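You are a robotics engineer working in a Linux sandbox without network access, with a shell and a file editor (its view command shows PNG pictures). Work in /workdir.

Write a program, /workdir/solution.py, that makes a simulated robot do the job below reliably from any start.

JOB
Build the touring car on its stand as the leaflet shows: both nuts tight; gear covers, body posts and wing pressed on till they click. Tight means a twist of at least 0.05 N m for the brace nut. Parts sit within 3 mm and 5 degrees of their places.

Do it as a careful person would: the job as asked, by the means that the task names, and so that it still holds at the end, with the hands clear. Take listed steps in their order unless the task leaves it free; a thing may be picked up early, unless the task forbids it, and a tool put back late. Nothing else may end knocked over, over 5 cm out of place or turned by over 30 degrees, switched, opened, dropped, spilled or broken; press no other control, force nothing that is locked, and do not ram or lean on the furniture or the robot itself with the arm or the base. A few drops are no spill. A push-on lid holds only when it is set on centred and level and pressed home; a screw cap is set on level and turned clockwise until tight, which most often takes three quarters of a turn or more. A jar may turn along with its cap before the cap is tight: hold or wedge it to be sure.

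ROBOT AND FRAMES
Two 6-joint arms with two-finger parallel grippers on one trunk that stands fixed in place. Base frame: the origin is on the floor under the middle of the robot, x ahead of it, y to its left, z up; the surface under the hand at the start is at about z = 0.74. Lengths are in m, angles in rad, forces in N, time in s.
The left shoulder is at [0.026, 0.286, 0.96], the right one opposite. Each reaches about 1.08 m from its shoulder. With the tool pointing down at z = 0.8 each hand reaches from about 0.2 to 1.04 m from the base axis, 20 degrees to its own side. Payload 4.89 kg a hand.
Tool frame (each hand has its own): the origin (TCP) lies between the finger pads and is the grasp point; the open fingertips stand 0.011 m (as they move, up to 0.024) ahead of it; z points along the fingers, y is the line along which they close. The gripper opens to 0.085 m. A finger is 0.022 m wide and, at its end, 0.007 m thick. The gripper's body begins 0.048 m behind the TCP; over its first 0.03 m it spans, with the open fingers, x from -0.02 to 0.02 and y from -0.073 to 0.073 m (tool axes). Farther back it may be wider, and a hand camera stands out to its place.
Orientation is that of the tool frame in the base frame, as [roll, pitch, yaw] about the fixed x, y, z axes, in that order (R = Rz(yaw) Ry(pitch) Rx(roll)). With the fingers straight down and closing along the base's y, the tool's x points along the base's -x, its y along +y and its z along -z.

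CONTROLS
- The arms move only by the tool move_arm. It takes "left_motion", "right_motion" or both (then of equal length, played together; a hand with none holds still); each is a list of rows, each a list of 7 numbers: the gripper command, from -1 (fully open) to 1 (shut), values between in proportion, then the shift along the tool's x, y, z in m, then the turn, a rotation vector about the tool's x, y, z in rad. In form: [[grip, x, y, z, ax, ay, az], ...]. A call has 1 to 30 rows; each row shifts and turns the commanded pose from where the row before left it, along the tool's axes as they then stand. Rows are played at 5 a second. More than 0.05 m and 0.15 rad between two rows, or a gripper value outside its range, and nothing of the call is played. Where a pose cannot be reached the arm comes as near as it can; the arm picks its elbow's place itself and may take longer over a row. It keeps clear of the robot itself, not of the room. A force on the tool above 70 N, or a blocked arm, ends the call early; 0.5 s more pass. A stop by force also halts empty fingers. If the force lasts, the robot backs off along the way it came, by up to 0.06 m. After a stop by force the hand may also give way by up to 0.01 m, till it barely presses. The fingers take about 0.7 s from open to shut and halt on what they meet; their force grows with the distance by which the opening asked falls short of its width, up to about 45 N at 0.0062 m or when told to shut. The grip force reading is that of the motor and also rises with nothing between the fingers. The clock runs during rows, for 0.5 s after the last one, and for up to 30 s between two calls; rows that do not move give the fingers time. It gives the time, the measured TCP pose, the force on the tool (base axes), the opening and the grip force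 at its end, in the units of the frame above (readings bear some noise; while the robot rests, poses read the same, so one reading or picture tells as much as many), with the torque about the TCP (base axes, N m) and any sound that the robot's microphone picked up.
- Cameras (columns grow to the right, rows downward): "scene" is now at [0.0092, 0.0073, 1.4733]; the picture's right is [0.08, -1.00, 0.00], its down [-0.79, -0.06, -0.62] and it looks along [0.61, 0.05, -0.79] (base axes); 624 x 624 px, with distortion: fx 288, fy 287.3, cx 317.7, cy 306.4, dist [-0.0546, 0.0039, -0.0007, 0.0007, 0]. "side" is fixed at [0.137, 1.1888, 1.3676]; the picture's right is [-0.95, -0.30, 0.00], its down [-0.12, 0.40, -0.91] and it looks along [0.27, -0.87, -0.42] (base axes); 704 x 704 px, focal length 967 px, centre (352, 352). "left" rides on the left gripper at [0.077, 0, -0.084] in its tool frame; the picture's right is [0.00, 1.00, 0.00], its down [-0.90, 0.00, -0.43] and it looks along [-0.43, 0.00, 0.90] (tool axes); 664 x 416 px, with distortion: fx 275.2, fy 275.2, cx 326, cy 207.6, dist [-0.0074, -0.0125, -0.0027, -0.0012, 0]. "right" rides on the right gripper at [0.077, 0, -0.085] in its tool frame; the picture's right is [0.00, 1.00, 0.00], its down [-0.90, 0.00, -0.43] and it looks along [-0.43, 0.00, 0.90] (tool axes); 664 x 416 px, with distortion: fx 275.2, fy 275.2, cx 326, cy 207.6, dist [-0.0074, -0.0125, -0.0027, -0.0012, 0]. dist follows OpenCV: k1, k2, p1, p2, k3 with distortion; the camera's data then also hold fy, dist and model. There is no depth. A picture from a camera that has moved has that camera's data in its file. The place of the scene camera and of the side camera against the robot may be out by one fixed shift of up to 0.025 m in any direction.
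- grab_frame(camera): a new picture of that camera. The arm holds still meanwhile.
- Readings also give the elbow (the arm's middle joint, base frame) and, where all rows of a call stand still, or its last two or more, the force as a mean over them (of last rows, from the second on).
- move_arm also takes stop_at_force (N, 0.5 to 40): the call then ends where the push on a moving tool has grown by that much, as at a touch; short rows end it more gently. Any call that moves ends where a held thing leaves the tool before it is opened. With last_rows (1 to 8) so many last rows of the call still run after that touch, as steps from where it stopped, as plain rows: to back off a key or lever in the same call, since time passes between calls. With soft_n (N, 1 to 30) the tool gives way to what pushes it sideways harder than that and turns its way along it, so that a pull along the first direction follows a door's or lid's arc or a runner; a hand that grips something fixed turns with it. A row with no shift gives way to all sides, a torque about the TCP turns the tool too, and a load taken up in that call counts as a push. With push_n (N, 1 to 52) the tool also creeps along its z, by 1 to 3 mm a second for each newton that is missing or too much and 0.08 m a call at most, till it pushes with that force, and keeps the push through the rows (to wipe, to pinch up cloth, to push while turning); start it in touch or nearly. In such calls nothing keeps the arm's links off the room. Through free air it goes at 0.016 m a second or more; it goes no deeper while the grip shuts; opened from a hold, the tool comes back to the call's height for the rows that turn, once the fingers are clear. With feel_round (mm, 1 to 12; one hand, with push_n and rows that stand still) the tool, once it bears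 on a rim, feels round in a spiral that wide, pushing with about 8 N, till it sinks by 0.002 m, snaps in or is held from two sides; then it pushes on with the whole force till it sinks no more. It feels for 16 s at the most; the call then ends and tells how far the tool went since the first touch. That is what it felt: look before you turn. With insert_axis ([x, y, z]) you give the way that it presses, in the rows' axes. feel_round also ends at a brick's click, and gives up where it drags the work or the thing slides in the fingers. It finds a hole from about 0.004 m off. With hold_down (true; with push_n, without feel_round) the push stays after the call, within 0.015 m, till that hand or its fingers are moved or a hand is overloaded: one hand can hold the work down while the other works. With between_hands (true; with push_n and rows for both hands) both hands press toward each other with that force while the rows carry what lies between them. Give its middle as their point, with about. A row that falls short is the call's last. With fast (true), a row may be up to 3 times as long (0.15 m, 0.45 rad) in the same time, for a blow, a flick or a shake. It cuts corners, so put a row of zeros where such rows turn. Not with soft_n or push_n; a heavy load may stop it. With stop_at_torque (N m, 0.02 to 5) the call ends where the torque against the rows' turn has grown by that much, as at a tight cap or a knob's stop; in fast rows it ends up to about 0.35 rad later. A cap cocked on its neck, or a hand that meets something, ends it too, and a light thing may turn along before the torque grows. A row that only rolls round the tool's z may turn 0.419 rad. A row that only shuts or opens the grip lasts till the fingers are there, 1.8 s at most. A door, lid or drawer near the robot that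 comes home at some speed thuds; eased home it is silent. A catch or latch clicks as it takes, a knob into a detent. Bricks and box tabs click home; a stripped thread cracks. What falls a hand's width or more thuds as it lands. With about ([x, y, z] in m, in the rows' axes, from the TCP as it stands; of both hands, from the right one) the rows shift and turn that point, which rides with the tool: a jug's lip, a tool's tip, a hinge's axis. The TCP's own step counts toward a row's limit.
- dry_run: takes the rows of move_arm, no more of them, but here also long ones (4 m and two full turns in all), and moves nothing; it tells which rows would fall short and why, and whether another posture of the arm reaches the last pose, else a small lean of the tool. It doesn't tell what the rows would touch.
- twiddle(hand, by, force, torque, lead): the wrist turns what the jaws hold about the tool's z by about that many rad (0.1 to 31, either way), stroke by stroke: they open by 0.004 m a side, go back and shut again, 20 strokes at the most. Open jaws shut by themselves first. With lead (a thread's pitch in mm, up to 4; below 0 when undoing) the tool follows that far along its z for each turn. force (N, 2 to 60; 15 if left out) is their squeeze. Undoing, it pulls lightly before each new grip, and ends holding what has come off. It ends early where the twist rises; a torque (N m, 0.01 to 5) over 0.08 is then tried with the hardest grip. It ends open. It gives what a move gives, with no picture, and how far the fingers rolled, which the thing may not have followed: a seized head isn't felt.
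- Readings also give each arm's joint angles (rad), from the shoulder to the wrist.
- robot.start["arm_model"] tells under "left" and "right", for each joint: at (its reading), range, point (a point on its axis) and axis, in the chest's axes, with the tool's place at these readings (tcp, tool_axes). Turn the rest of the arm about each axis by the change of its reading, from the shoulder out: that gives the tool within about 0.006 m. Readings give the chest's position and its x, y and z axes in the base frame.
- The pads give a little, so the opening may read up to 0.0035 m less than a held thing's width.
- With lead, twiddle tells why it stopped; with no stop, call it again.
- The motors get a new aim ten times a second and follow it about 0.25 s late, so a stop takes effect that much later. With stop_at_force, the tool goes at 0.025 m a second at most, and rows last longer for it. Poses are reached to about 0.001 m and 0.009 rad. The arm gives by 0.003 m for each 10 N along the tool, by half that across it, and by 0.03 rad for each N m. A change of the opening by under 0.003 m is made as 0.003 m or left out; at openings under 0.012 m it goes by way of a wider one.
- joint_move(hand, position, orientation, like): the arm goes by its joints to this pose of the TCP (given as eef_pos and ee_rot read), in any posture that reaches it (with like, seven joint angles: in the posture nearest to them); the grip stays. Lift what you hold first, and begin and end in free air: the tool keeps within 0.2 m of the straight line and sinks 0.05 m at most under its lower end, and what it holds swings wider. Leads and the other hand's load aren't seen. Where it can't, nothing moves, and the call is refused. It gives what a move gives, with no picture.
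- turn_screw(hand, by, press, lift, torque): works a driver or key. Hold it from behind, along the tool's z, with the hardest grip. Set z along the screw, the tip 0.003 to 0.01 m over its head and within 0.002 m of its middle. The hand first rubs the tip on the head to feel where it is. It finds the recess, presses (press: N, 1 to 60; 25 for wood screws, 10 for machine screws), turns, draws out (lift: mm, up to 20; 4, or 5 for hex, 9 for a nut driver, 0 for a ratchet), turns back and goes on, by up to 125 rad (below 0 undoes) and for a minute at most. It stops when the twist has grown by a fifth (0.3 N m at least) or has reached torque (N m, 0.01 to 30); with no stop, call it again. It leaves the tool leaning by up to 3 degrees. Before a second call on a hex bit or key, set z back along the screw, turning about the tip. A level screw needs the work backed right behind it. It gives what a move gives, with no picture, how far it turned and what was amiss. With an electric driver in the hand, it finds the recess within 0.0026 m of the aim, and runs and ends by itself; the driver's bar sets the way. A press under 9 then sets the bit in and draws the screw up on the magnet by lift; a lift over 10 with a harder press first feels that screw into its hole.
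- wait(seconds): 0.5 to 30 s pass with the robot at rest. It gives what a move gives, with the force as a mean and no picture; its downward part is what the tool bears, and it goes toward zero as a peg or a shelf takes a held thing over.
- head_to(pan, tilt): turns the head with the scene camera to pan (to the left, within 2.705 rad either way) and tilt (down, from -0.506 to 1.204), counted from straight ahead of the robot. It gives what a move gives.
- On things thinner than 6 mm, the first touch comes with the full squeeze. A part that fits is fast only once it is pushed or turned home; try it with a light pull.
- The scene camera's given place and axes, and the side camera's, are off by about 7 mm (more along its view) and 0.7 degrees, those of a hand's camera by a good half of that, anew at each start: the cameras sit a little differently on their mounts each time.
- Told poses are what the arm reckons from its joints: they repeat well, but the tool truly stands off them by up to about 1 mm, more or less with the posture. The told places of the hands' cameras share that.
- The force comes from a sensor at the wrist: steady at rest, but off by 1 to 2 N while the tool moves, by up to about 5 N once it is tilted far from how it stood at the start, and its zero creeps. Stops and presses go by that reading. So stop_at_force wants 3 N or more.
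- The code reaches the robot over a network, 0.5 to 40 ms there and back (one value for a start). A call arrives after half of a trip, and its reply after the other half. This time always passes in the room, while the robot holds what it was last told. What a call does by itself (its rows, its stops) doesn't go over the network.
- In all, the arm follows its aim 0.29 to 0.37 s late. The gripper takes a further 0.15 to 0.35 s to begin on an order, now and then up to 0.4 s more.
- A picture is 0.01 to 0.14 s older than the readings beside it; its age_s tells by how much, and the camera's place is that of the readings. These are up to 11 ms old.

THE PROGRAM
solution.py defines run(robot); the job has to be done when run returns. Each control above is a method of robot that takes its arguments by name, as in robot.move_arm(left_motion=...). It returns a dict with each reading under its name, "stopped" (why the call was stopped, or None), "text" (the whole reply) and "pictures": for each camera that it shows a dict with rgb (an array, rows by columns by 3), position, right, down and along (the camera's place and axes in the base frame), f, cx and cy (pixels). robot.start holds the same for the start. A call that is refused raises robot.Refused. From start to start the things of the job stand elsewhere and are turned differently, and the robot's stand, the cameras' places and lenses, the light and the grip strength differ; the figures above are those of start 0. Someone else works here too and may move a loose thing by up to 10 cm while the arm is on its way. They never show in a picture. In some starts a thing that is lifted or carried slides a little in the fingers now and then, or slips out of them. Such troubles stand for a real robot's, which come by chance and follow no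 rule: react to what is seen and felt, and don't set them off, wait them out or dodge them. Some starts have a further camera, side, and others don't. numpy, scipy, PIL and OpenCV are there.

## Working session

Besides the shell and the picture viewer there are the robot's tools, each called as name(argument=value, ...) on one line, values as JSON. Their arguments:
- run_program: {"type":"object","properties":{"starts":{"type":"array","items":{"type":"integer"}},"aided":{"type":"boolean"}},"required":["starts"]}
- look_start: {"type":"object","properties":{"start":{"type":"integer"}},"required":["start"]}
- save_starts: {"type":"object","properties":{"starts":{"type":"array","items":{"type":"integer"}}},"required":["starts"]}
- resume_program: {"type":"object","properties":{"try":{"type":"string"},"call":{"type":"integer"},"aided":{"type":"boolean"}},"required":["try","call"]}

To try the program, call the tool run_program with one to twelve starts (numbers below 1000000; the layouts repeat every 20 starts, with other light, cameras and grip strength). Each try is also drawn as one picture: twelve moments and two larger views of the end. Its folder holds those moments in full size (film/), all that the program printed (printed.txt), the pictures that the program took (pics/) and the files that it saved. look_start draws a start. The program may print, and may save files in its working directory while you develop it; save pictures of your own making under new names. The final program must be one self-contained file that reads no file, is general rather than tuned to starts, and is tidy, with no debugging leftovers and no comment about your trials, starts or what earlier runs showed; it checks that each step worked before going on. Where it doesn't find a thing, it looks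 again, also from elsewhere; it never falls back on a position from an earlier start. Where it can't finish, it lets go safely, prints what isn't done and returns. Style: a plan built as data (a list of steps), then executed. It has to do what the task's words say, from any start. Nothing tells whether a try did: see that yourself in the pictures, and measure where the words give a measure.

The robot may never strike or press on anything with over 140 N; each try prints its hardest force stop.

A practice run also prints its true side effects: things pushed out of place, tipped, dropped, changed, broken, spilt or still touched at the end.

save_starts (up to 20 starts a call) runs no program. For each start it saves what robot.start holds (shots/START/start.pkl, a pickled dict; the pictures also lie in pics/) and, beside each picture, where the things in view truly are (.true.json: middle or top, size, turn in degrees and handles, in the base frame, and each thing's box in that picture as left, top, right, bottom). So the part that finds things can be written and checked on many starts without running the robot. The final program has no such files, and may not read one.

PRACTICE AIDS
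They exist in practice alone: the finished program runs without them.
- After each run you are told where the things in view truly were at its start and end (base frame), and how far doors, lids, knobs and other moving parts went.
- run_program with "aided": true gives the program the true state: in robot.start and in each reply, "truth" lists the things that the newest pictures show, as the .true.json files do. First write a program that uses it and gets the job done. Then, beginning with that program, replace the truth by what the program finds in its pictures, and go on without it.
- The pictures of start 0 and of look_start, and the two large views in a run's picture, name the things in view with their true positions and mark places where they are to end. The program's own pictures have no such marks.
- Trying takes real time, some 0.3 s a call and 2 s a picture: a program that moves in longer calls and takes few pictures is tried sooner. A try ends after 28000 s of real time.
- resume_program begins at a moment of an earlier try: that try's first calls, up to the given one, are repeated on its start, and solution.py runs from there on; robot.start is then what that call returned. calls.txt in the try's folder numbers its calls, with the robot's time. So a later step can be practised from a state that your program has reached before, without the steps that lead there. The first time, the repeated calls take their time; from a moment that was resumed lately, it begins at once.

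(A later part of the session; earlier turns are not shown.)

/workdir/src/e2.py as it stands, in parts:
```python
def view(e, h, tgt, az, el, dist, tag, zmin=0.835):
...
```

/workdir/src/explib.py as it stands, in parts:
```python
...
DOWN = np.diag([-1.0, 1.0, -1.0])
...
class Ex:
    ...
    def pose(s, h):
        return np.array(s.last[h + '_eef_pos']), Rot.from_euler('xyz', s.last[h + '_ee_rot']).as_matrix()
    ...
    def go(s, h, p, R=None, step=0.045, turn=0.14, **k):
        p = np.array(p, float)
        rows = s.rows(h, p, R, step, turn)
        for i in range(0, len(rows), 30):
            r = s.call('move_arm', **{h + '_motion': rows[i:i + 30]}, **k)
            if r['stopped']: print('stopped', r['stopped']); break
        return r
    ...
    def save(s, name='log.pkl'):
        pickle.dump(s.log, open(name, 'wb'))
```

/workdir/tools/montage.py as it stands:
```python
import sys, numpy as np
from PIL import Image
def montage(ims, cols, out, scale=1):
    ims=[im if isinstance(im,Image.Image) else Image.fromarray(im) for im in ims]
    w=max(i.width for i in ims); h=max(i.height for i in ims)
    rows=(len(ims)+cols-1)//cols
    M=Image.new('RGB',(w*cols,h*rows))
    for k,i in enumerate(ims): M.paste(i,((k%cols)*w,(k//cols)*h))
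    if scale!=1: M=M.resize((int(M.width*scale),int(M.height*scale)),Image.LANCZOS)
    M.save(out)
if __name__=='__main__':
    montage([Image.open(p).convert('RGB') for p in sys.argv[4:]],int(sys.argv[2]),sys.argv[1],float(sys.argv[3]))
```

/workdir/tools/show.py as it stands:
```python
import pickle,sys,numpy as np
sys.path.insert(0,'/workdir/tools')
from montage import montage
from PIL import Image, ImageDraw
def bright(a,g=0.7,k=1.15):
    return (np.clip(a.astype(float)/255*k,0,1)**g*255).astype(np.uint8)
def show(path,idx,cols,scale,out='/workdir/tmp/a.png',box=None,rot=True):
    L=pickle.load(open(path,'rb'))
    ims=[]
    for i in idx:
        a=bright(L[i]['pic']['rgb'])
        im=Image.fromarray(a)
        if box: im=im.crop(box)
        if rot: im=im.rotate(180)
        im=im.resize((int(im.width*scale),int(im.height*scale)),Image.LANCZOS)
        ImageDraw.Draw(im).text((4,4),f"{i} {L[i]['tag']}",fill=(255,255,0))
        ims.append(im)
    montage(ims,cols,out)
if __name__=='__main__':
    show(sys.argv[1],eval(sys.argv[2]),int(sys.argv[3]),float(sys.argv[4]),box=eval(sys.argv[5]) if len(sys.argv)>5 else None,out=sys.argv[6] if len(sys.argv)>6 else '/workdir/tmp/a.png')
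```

View /workdir/tmp/a.png

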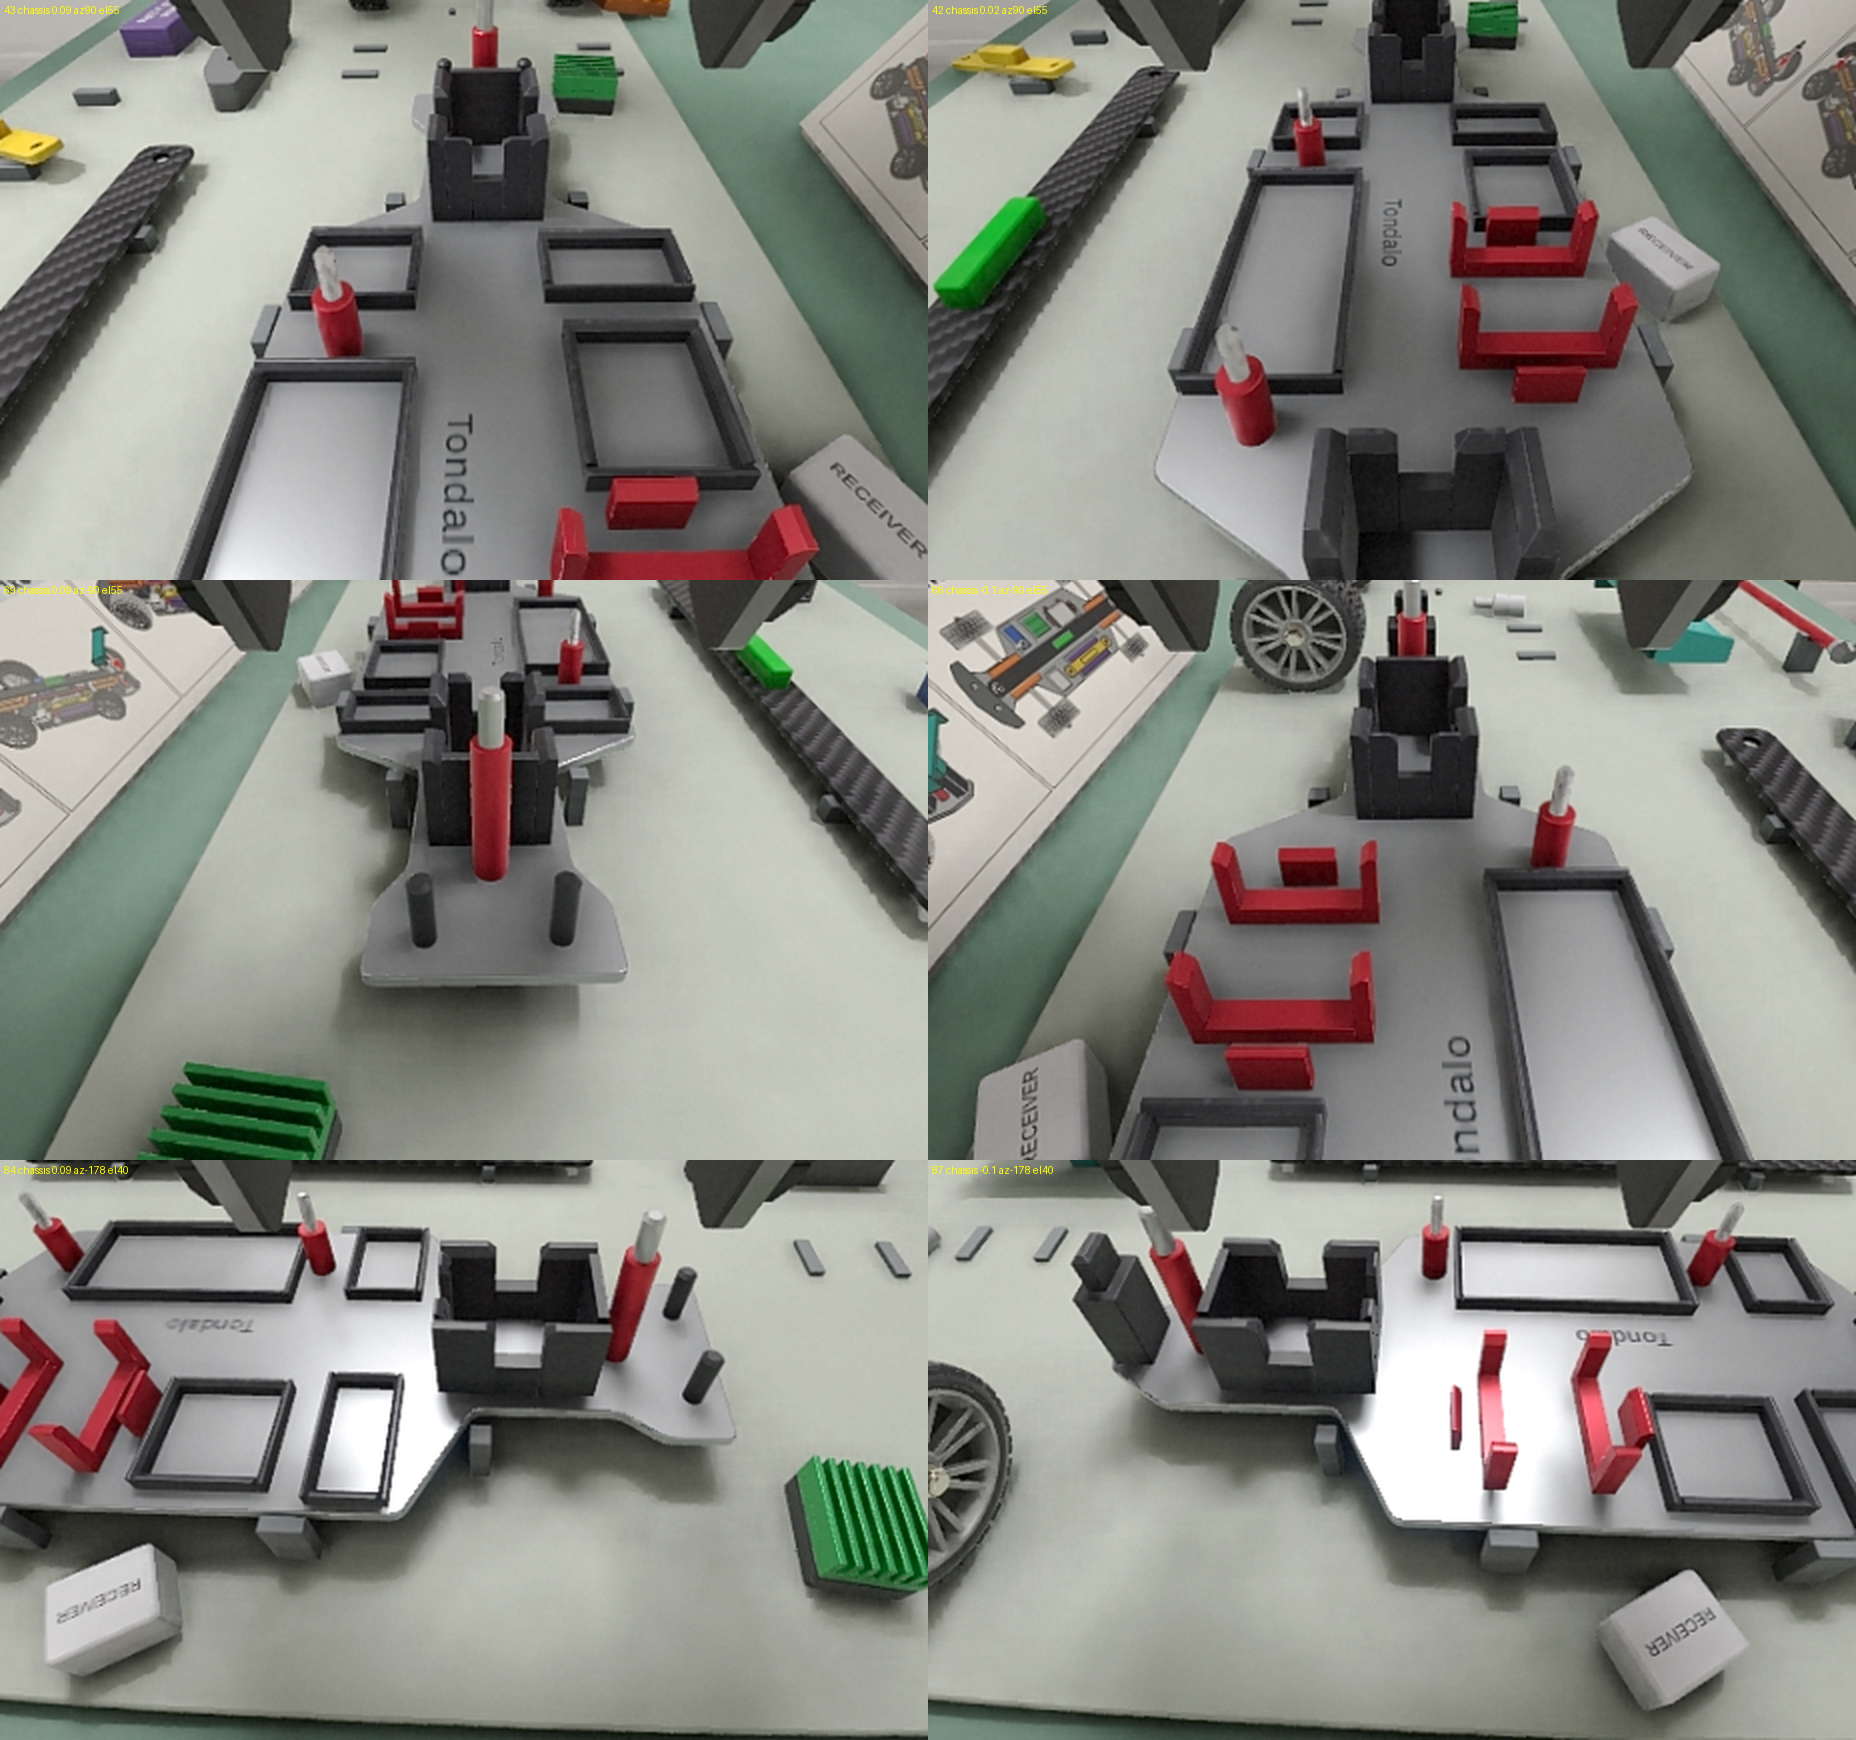

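```bash
cd /workdir; python3 - <<'E'
s=open('src/e2.py').read()
open('src/view.py','w').write(s[:s.index('def run')])
E
cat > src/e3.py <<'E'
def run(robot):
    e = Ex(robot)
    e.go('right', [0.4, -0.78, 1.15], DOWN)
    P = [('post', [0.479, 0.246, 0.754]), ('battery', [0.485, 0.182, 0.757]), ('bumper', [0.55, 0.124, 0.756]), ('brace', [0.459, 0.048, 0.758]),
         ('servo', [0.462, -0.093, 0.764]), ('motor', [0.484, -0.241, 0.765])]
    h = 'left'
    e.go(h, [0.5, 0.2, 0.9], DOWN)
    k = 0
    for az, el in [(0, 65), (0, 10), (80, 60), (140, 35), (60, 15), (-80, 60), (-170, 55)]:
        if az == -80: view(e, h, e.pose(h)[0] - [0, 0, 0.05], 0, 25, 0.15, 'via')
        for n, c in (P if k % 2 == 0 else P[::-1]):
            view(e, h, c, az, el, 0.125, n, 0.80)
        k += 1
    e.go(h, e.pose(h)[0] + [0, 0, 0.06], None)
    for az, el in [(-170, 55), (-90, 60), (-90, 10), (0, 60), (0, 10), (90, 60)]:
        view(e, h, [0.673, 0.229, 0.778], az, el, 0.14, 'axle', 0.835)
    for az, el in [(90, 30), (0, 30)]:
        for y in (0.0, -0.108, -0.22):
            view(e, h, [0.552, y, 0.762], az, el, 0.125, 'deck', 0.80)
    e.go(h, e.pose(h)[0] + [0, 0, 0.15], None)
    e.go(h, [0.4, 0.6, 1.1], DOWN)
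    h = 'right'
    e.go(h, [0.5, -0.4, 0.92], DOWN)
    P = [('motor', [0.484, -0.241, 0.765]), ('shaft', [0.484, -0.33, 0.769]), ('shaft2', [0.484, -0.43, 0.769]), ('wing', [0.55, -0.36, 0.76]), ('nut', [0.581, -0.484, 0.746]), ('cover', [0.653, -0.497, 0.751])]
    k = 0
    for az, el in [(0, 68), (0, 10), (80, 65), (170, 50), (60, 15), (-80, 60), (-140, 45)]:
        if az == -80: view(e, h, e.pose(h)[0] - [0, 0, 0.05], 0, 25, 0.15, 'via')
        for n, c in (P if k % 2 == 0 else P[::-1]):
            view(e, h, c, az, el, 0.125, n, 0.83 if n == 'cover' else 0.805)
        k += 1
    e.go(h, e.pose(h)[0] + [0, 0, 0.06], None)
    for az, el in [(-150, 40), (-90, 55), (0, 55), (0, 20), (60, 50), (110, 55), (170, 40)]:
        for y in (-0.25, -0.15):
            view(e, h, [0.682, y, 0.78], az, el, 0.13, 'chassis')
    e.save()
E
cat src/explib.py src/view.py src/e3.py > solution.py
```

```text
(no output)
```

run_program(starts=[16])

```text
start 16: the program ran to its end; ended at 203 s after 231 calls; force stops 0; side effects: none; picture: runs/005_start16/film.png
truly, at the start (base frame, m): drive battery middle [0.485, 0.182, 0.757], turned -90.0 degrees; battery brace middle [0.459, 0.048, 0.758], turned 153.0 degrees; receiver middle [0.757, -0.11, 0.756], turned -153.0 degrees; steering servo middle [0.462, -0.093, 0.764], turned 80.0 degrees; speed control middle [0.731, 0.085, 0.758], turned -7.0 degrees; drive motor middle [0.484, -0.241, 0.765], turned -90.0 degrees; wheel axle middle [0.673, 0.229, 0.778], turned -89.0 degrees; wheel axle middle [0.731, -0.375, 0.778], turned -2.0 degrees; drive shaft middle [0.484, -0.376, 0.769], turned -90.0 degrees; top deck middle [0.552, -0.108, 0.762], turned -90.0 degrees; foam bumper middle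 [0.55, 0.124, 0.756], turned 0.0 degrees; brace nut middle [0.534, 0.249, 0.754], turned 101.0 degrees; brace nut middle [0.581, -0.484, 0.746], turned 30.0 degrees; gear cover middle [0.787, 0.237, 0.753], turned -165.0 degrees; gear cover middle [0.653, -0.497, 0.751], turned 92.0 degrees; body post middle [0.479, 0.246, 0.754], turned 70.0 degrees
truly, at the end (base frame, m): drive battery middle [0.485, 0.182, 0.757], turned -90.0 degrees; battery brace middle [0.459, 0.048, 0.758], turned 153.0 degrees; receiver middle [0.757, -0.11, 0.756], turned -153.0 degrees; steering servo middle [0.471, -0.168, 0.764], turned 53.0 degrees; speed control middle [0.731, 0.085, 0.758], turned -7.0 degrees; drive motor middle [0.484, -0.241, 0.765], turned -90.0 degrees; wheel axle middle [0.673, 0.229, 0.778], turned -89.0 degrees; wheel axle middle [0.731, -0.375, 0.778], turned -2.0 degrees; drive shaft middle [0.484, -0.376, 0.769], turned -90.0 degrees; top deck middle [0.552, -0.108, 0.762], turned -90.0 degrees; foam bumper middle [0.55, 0.124, 0.756], turned 0.0 degrees; brace nut middle [0.534, 0.249, 0.754], turned 101.0 degrees; brace nut middle [0.581, -0.484, 0.746], turned 30.0 degrees; gear cover middle [0.787, 0.237, 0.753], turned -165.0 degrees; gear cover middle [0.653, -0.497, 0.751], turned 92.0 degrees; body post middle [0.479, 0.246, 0.754], turned 70.0 degrees
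short servo 140 35 0.11334588518638285
short shaft 0 68 0.007539879584950629
short shaft2 0 68 0.1078031790618608
short cover 170 50 0.02555809205639652
short nut 170 50 0.08214032379455789
short wing 170 50 0.1487903686781976
short shaft2 170 50 0.16363969726360628
short shaft 170 50 0.12634246839731972
```

```bash
cd /workdir; python3 - <<'E'
import pickle
L=pickle.load(open('runs/005_start16/log.pkl','rb'))
print([(i,r['tag']) for i,r in enumerate(L)])
E
python3 tools/show.py runs/005_start16/log.pkl "[0,11,12,23,24,36,37, 2,9,14,34,39]" 4 2.6 "(236,130,416,285)"
```

```text
[(0, 'post az0 el65'), (1, 'battery az0 el65'), (2, 'bumper az0 el65'), (3, 'brace az0 el65'), (4, 'servo az0 el65'), (5, 'motor az0 el65'), (6, 'motor az0 el10'), (7, 'servo az0 el10'), (8, 'brace az0 el10'), (9, 'bumper az0 el10'), (10, 'battery az0 el10'), (11, 'post az0 el10'), (12, 'post az80 el60'), (13, 'battery az80 el60'), (14, 'bumper az80 el60'), (15, 'brace az80 el60'), (16, 'servo az80 el60'), (17, 'motor az80 el60'), (18, 'motor az140 el35'), (19, 'servo az140 el35'), (20, 'brace az140 el35'), (21, 'bumper az140 el35'), (22, 'battery az140 el35'), (23, 'post az140 el35'), (24, 'post az60 el15'), (25, 'battery az60 el15'), (26, 'bumper az60 el15'), (27, 'brace az60 el15'), (28, 'servo az60 el15'), (29, 'motor az60 el15'), (30, 'via az0 el25'), (31, 'motor az-80 el60'), (32, 'servo az-80 el60'), (33, 'brace az-80 el60'), (34, 'bumper az-80 el60'), (35, 'battery az-80 el60'), (36, 'post az-80 el60'), (37, 'post az-170 el55'), (38, 'battery az-170 el55'), (39, 'bumper az-170 el55'), (40, 'brace az-170 el55'), (41, 'servo az-170 el55'), (42, 'motor az-170 el55'), (43, 'axle az-170 el55'), (44, 'axle az-90 el60'), (45, 'axle az-90 el10'), (46, 'axle az0 el60'), (47, 'axle az0 el10'), (48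, 'axle az90 el60'), (49, 'deck az90 el30'), (50, 'deck az90 el30'), (51, 'deck az90 el30'), (52, 'deck az0 el30'), (53, 'deck az0 el30'), (54, 'deck az0 el30'), (55, 'motor az0 el68'), (56, 'shaft az0 el68'), (57, 'shaft2 az0 el68'), (58, 'wing az0 el68'), (59, 'nut az0 el68'), (60, 'cover az0 el68'), (61, 'cover az0 el10'), (62, 'nut az0 el10'), (63, 'wing az0 el10'), (64, 'shaft2 az0 el10'), (65, 'shaft az0 el10'), (66, 'motor az0 el10'), (67, 'motor az80 el65'), (68, 'shaft az80 el65'), (69, 'shaft2 az80 el65'), (70, 'wing az80 el65'), (71, 'nut az80 el65'), (72, 'cover az80 el65'), (73, 'cover az170 el50'), (74, 'nut az170 el50'), (75, 'wing az170 el50'), (76, 'shaft2 az170 el50'), (77, 'shaft az170 el50'), (78, 'motor az170 el50'), (79, 'motor az60 el15'), (80, 'shaft az60 el15'), (81, 'shaft2 az60 el15'), (82, 'wing az60 el15'), (83, 'nut az60 el15'), (84, 'cover az60 el15'), (85, 'via az0 el25'), (86, 'cover az-80 el60'), (87, 'nut az-80 el60'), (88, 'wing az-80 el60'), (89, 'shaft2 az-80 el60'), (90, 'shaft az-80 el60'), (91, 'motor az-80 el60'), (92, 'motor az-140 el45'), (93, 'shaft az-140 el45'), (94, 'shaft2 az-140 el45'), (95, 'wing az-140 el45'), (96, 'nut az-140 el45'), (97, 'cover az-140 el45'), (98, 'chassis az-150 el40'), (99, 'chassis az-150 el40'), (100, 'chassis az-90 el55'), (101, 'chassis az-90 el55'), (102, 'chassis az0 el55'), (103, 'chassis az0 el55'), (104, 'chassis az0 el20'), (105, 'chassis az0 el20'), (106, 'chassis az60 el50'), (107, 'chassis az60 el50'), (108, 'chassis az110 el55'), (109, 'chassis az110 el55'), (110, 'chassis az170 el40'), (111, 'chassis az170 el40')]
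```

View /workdir/tmp/a.png

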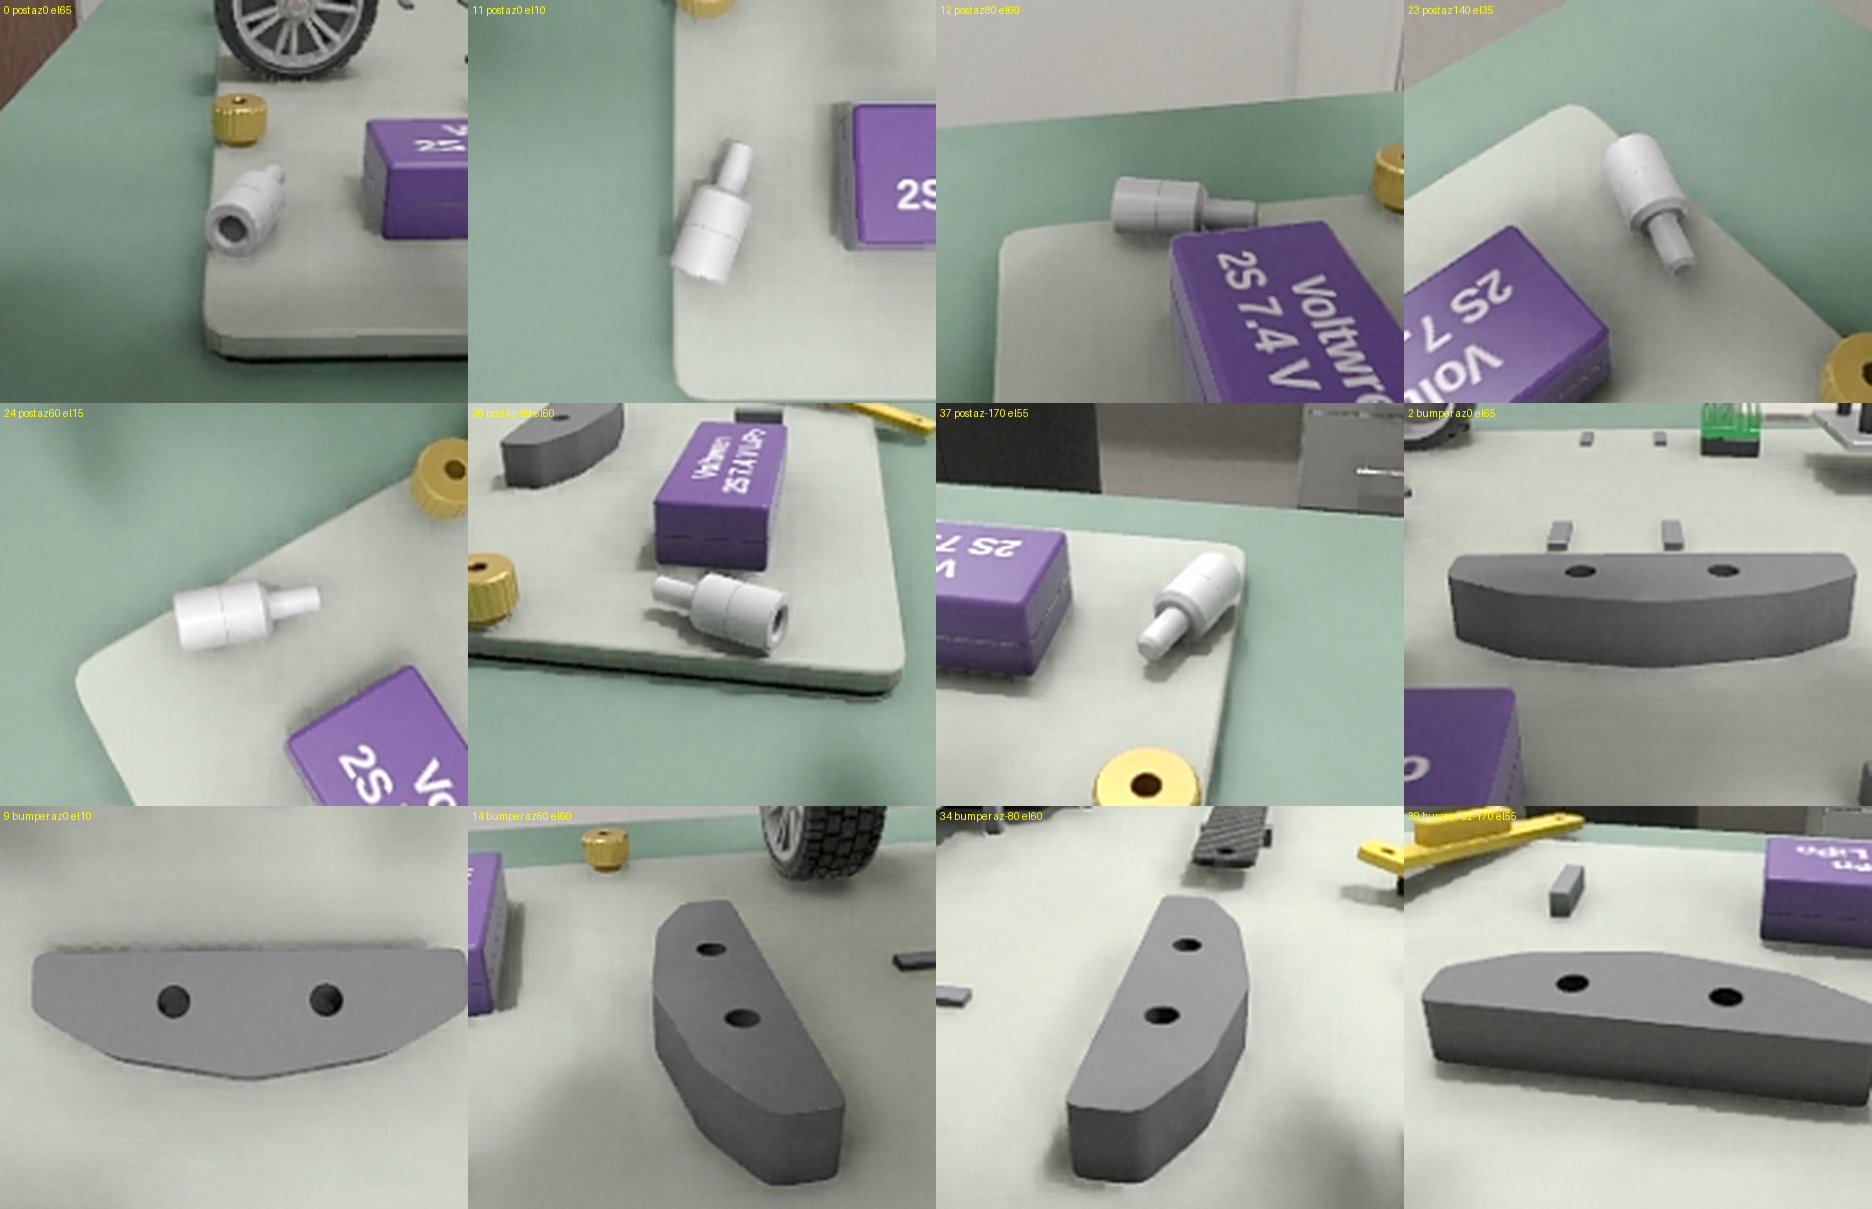

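```bash
cd /workdir; python3 tools/show.py runs/005_start16/log.pkl "[58,63,70,82,88,95, 60,61,72,86,97,59]" 4 2.2 "(216,120,436,295)"; python3 tools/show.py runs/005_start16/log.pkl "[55,66,67,91,56,64,69,89,4,7,32,41]" 4 2.2 "(216,120,436,295)" tmp/b.png
```

```text
(no output)
```

View /workdir/tmp/a.png

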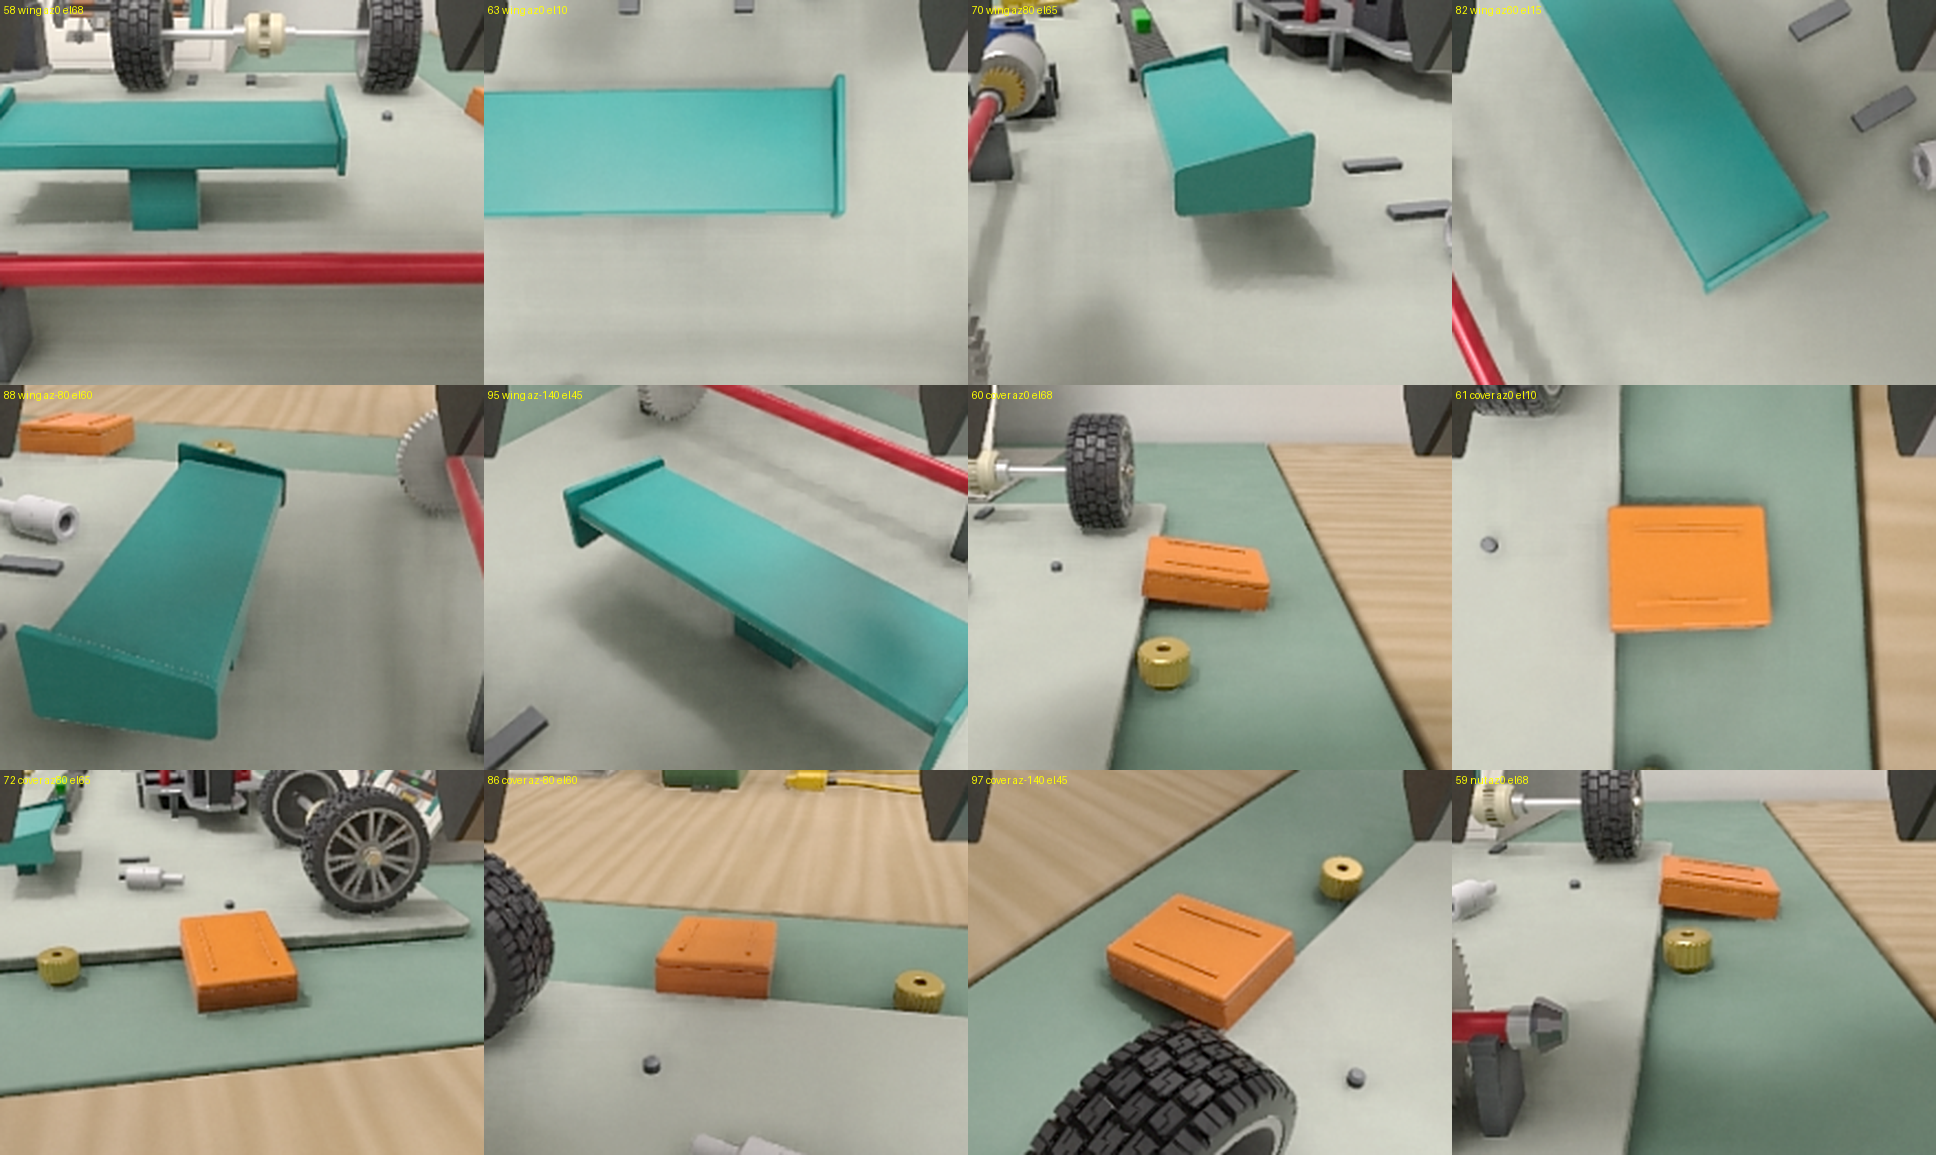

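View /workdir/tmp/b.png

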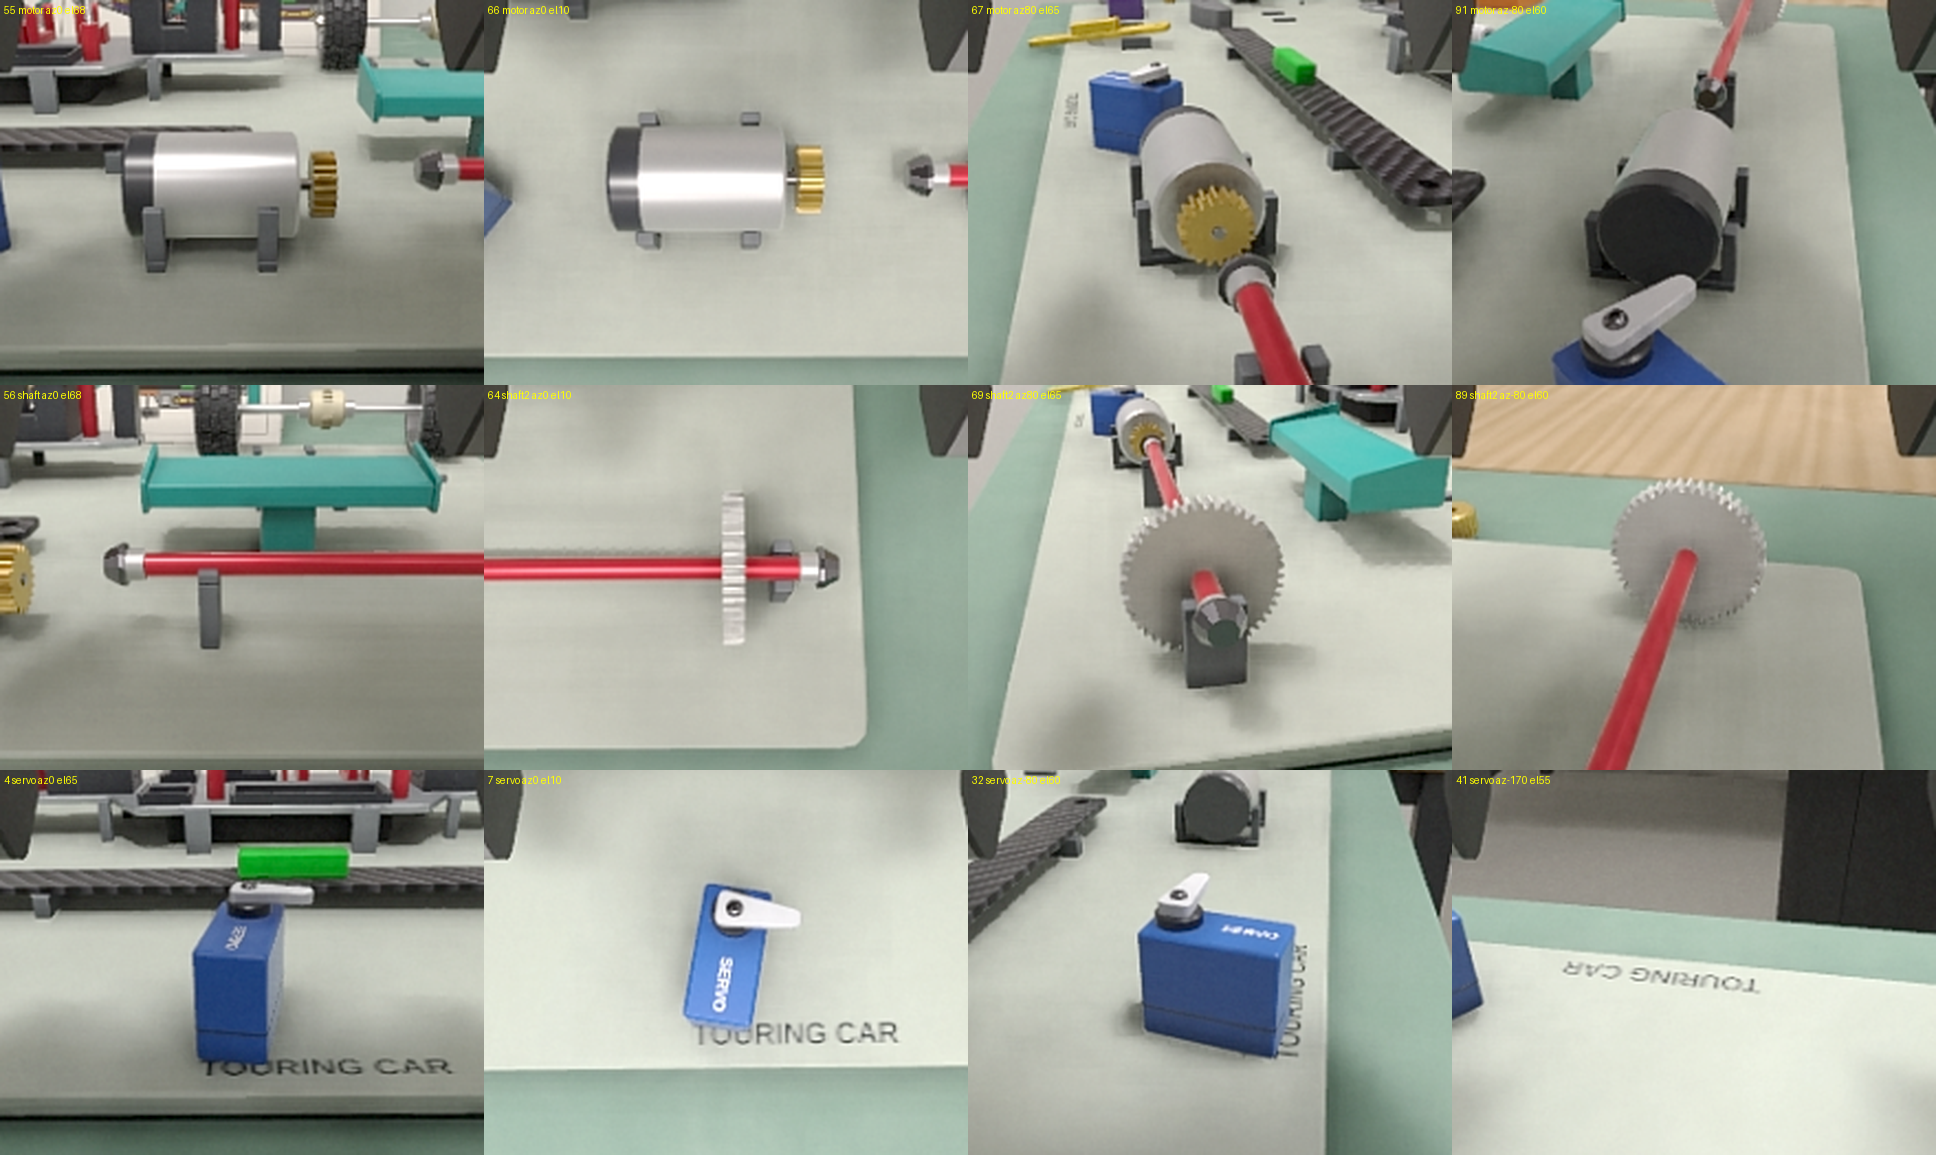

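```bash
cd /workdir; cat > tools/ba.py <<'E'
import pickle,sys,numpy as np,cv2
from scipy.optimize import least_squares
from scipy.spatial.transform import Rotation as Rot
def told(p):
    R=np.array([p['right'],p['down'],p['along']]).T; U,_,Vt=np.linalg.svd(R); return U@Vt,np.array(p['position'])
def load(paths,cam):
    out=[]
    for pa in paths:
        out+=[r for r in pickle.load(open(pa,'rb')) if r['cam']==cam]
    return out
def run(L,cam):
    sift=cv2.SIFT_create(1500,contrastThreshold=0.02)
    st=np.array([cv2.cvtColor(r['pic']['rgb'],cv2.COLOR_RGB2GRAY) for r in L])
    mask=(np.percentile(st,80,axis=0)>75).astype(np.uint8); mask=cv2.erode(mask,np.ones((13,13)))
    F=[]
    for r,g in zip(L,st):
        p=r['pic']; K=np.array([[p['f'],0,p['cx']],[0,p['fy'],p['cy']],[0,0,1]])
        k,d=sift.detectAndCompute(g,mask)
        if len(k)<5: F.append(None); continue
        uv=np.array([q.pt for q in k])-0.25
        n=cv2.undistortPointsIter(uv[:,None],K,np.array(p['dist']),None,None,(3,30,1e-8))[:,0]
        F.append((np.c_[n,np.ones(len(n))],d))
    P=[told(r['pic']) for r in L]
    bf=cv2.BFMatcher(); pairs=[]
    for i in range(len(L)):
        for j in range(i+1,len(L)):
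            if F[i] is None or F[j] is None: continue
            ci=P[i][1]+0.15*P[i][0][:,2]; cj=P[j][1]+0.15*P[j][0][:,2]
            if np.linalg.norm(ci-cj)>0.13 or np.linalg.norm(P[i][1]-P[j][1])<0.03 or P[i][0][:,2]@P[j][0][:,2]<0.7: continue
            for m,n in bf.knnMatch(F[i][1],F[j][1],2):
                if m.distance<0.65*n.distance: pairs.append((i,j,*F[i][0][m.queryIdx],*F[j][0][m.trainIdx]))
    A=np.array(pairs); I=A[:,0].astype(int); J=A[:,1].astype(int)
    R0=np.array([p[0] for p in P]); T0=np.array([p[1] for p in P])
    def res(x,sel):
        R=R0@Rot.from_rotvec(x[:3]).as_matrix(); T=T0+R0@x[3:6]
        o=np.array([x[6],x[7],0]); s=np.array([1+x[8],1+x[8],1])
        a=np.einsum('nij,nj->ni',R[I[sel]],A[sel,2:5]*s+o); b=np.einsum('nij,nj->ni',R[J[sel]],A[sel,5:8]*s+o)
        t=T[J[sel]]-T[I[sel]]; t/=np.linalg.norm(t,axis=1)[:,None]
        e=np.einsum('ni,ni->n',np.cross(a,b),t)
        return e/np.sqrt((np.cross(a,t)**2).sum(1)+(np.cross(b,t)**2).sum(1))*275
    sel=np.abs(res(np.zeros(9),slice(None)))<15
    for free in (6,9):
        f=lambda x:res(np.r_[x,np.zeros(9-free)],sel)
        x=least_squares(f,np.zeros(free),loss='cauchy',f_scale=2,x_scale=0.003).x
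        x=least_squares(f,x,loss='cauchy',f_scale=0.4,x_scale=0.003).x
        print(cam,sel.sum(),'rot deg',np.degrees(x[:3]).round(3),'t mm',(x[3:6]*1e3).round(2),x[6:]*[275,275,1] if free>6 else '','med',np.median(np.abs(f(x))))
if __name__=='__main__':
    run(load(['runs/004_start16/log.pkl'],'left'),'left')
    run(load(['runs/005_start16/log.pkl'],'left'),'left')
    run(load(['runs/005_start16/log.pkl'],'right'),'right')
E
python3 tools/ba.py
python3 - <<'E'
import pickle,numpy as np
from scipy.spatial.transform import Rotation as Rot
for cam in ('left','right'):
    L=[r for r in pickle.load(open('/workdir/runs/005_start16/log.pkl','rb')) if r['cam']==cam]
    Rs=[];ts=[]
    for r in L:
        p=r['pic'];R=Rot.from_euler('xyz',r['read'][cam+'_ee_rot']).as_matrix()
        C=np.array([p['right'],p['down'],p['along']]).T
        Rs.append(R.T@C); ts.append(R.T@(p['position']-np.array(r['read'][cam+'_eef_pos'])))
    print(np.mean(Rs,0).round(5),np.std(Rs,0).max(),np.mean(ts,0).round(5),np.std(ts,0))
E
```

```text
left 38743 rot deg [0.263 0.213 0.416] t mm [3.01 1.9  4.5 ]  med 0.28358751659389836
left 38743 rot deg [0.321 0.208 0.417] t mm [2.86 1.75 4.61] [0.26879077 0.53604905 0.00101308] med 0.28133154767856977
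left 2818 rot deg [0.194 0.23  0.465] t mm [2.86 1.74 4.22]  med 0.26447965405316654
left 2818 rot deg [0.405 0.265 0.461] t mm [2.8  0.91 4.15] [-8.01612741e-02  2.62080526e+00 -2.33222606e-03] med 0.24347170290385417
right 3136 rot deg [0.114 0.05  0.227] t mm [-2.35 -2.48 -3.02]  med 0.23907439067814745
right 3136 rot deg [0.132 0.016 0.242] t mm [-2.4  -2.6  -3.47] [ 0.22784604  0.30764587 -0.00186239] med 0.23372357188490173
[[-1.0000e-04 -9.0255e-01 -4.3059e-01]
 [ 1.0000e+00 -6.0000e-05 -6.0000e-05]
 [ 3.0000e-05 -4.3060e-01  9.0255e-01]] 0.0009149555395767007 [ 0.07691 -0.00011 -0.08472] [0.00036324 0.00045551 0.00022013]
[[-4.00000e-05 -9.02690e-01 -4.30290e-01]
 [ 1.00001e+00 -6.00000e-05  1.00000e-05]
 [-2.00000e-05 -4.30290e-01  9.02690e-01]] 0.0008890552073848444 [ 7.675e-02 -4.000e-05 -8.477e-02] [0.00019161 0.00020256 0.0001728 ]
```

```bash
cd /workdir; cat > tools/ortho.py <<'E'
import pickle,sys,numpy as np,cv2
sys.path.insert(0,'/workdir/tools')
from scipy.spatial.transform import Rotation as Rot
from PIL import Image, ImageDraw
from show import bright
from montage import montage
HE={'left':(np.radians([0.263,0.213,0.416]),np.array([3.01,1.9,4.5])/1e3),'right':(np.radians([0.114,0.05,0.227]),np.array([-2.35,-2.48,-3.02])/1e3)}
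def campose(r):
    p=r['pic']; R=np.array([p['right'],p['down'],p['along']]).T; U,_,Vt=np.linalg.svd(R); R=U@Vt
    w,t=HE[r['cam']]
    return R@Rot.from_rotvec(w).as_matrix(),np.array(p['position'])+R@t
def proj(r,P):
    p=r['pic']; R,T=campose(r); q=(P-T)@R; x=q[...,0]/q[...,2]; y=q[...,1]/q[...,2]; r2=x*x+y*y
    k1,k2,p1,p2,_=p['dist']; d=1+k1*r2+k2*r2*r2
    u=p['f']*(x*d+2*p1*x*y+p2*(r2+2*x*x))+p['cx']; v=p['fy']*(y*d+p1*(r2+2*y*y)+2*p2*x*y)+p['cy']
    bad=(q[...,2]<0.01)|(r2>2.4); u[bad]=-9
    return u,v
CAR=np.array([[0,1,0],[-1,0,0],[0,0,1.]])
def ortho(recs,org,Rm,ax,val,ur,vr,s=6,step=10):
    ua,va={'z':(0,1),'y':(0,2),'x':(1,2)}[ax]; wa=3-ua-va
    U,V=np.meshgrid(ur[0]+(np.arange(int((ur[1]-ur[0])*s))+.5)/s,vr[1]-(np.arange(int((vr[1]-vr[0])*s))+.5)/s)
    P=np.zeros(U.shape+(3,)); P[...,ua]=U;P[...,va]=V;P[...,wa]=val
    P=P/1e3@Rm.T+org; st=[]
    for r in recs:
        u,v=proj(r,P); im=cv2.remap(r['pic']['rgb'],u.astype(np.float32),v.astype(np.float32),cv2.INTER_CUBIC).astype(np.float32)
        bad=(u<0)|(u>663)|(v<0)|(v>415)|((v>255)&(np.abs(u-326)>75))|(v>390)
        if len(recs)>1: im[bad]=np.nan
        st.append(im)
    a=np.nan_to_num(np.nanmedian(st,axis=0)) if len(st)>1 else st[0]
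    im=Image.fromarray(bright(a)); d=ImageDraw.Draw(im)
    for g in np.arange(np.ceil(ur[0]/step)*step,ur[1],step):
        d.text(((g-ur[0])*s+1,1),f'{g:.0f}',fill=(255,0,255))
        for h in np.arange(np.ceil(vr[0]/step)*step,vr[1],step):
            x,y=(g-ur[0])*s,(vr[1]-h)*s; d.line([x-2,y,x+2,y],fill=(0,255,255)); d.line([x,y-2,x,y+2],fill=(0,255,255))
    for h in np.arange(np.ceil(vr[0]/step)*step,vr[1],step): d.text((1,(vr[1]-h)*s-5),f'{h:.0f}',fill=(255,0,255))
    d.text((30,14),f'{ax}={val}',fill=(255,255,0))
    return im
def tri(obs):
    A=np.zeros((3,3));b=np.zeros(3)
    for r,u,v in obs:
        p=r['pic']; K=np.array([[p['f'],0,p['cx']],[0,p['fy'],p['cy']],[0,0,1]])
        n=cv2.undistortPoints(np.array([[[u,v]]],float),K,np.array(p['dist']))[0,0]; R,T=campose(r); d=R@[*n,1]; d/=np.linalg.norm(d)
        M=np.eye(3)-np.outer(d,d); A+=M; b+=M@T
    return np.linalg.solve(A,b)
L4=pickle.load(open('/workdir/runs/004_start16/log.pkl','rb')); L5=pickle.load(open('/workdir/runs/005_start16/log.pkl','rb'))
ORG=np.array([0.682,-0.108,0.748])
E
python3 - <<'E' 2>/dev/null
import sys; sys.path.insert(0,'/workdir/tools')
from ortho import *
top=[L4[i] for i in list(range(15,27))+list(range(45,59))+list(range(71,77))]
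montage([ortho(top,ORG,CAR,'z',z,(-165,165),(-60,60),s=5.7) for z in (19,25)],1,'/workdir/tmp/a.png')
E
```

```text
(no output)
```

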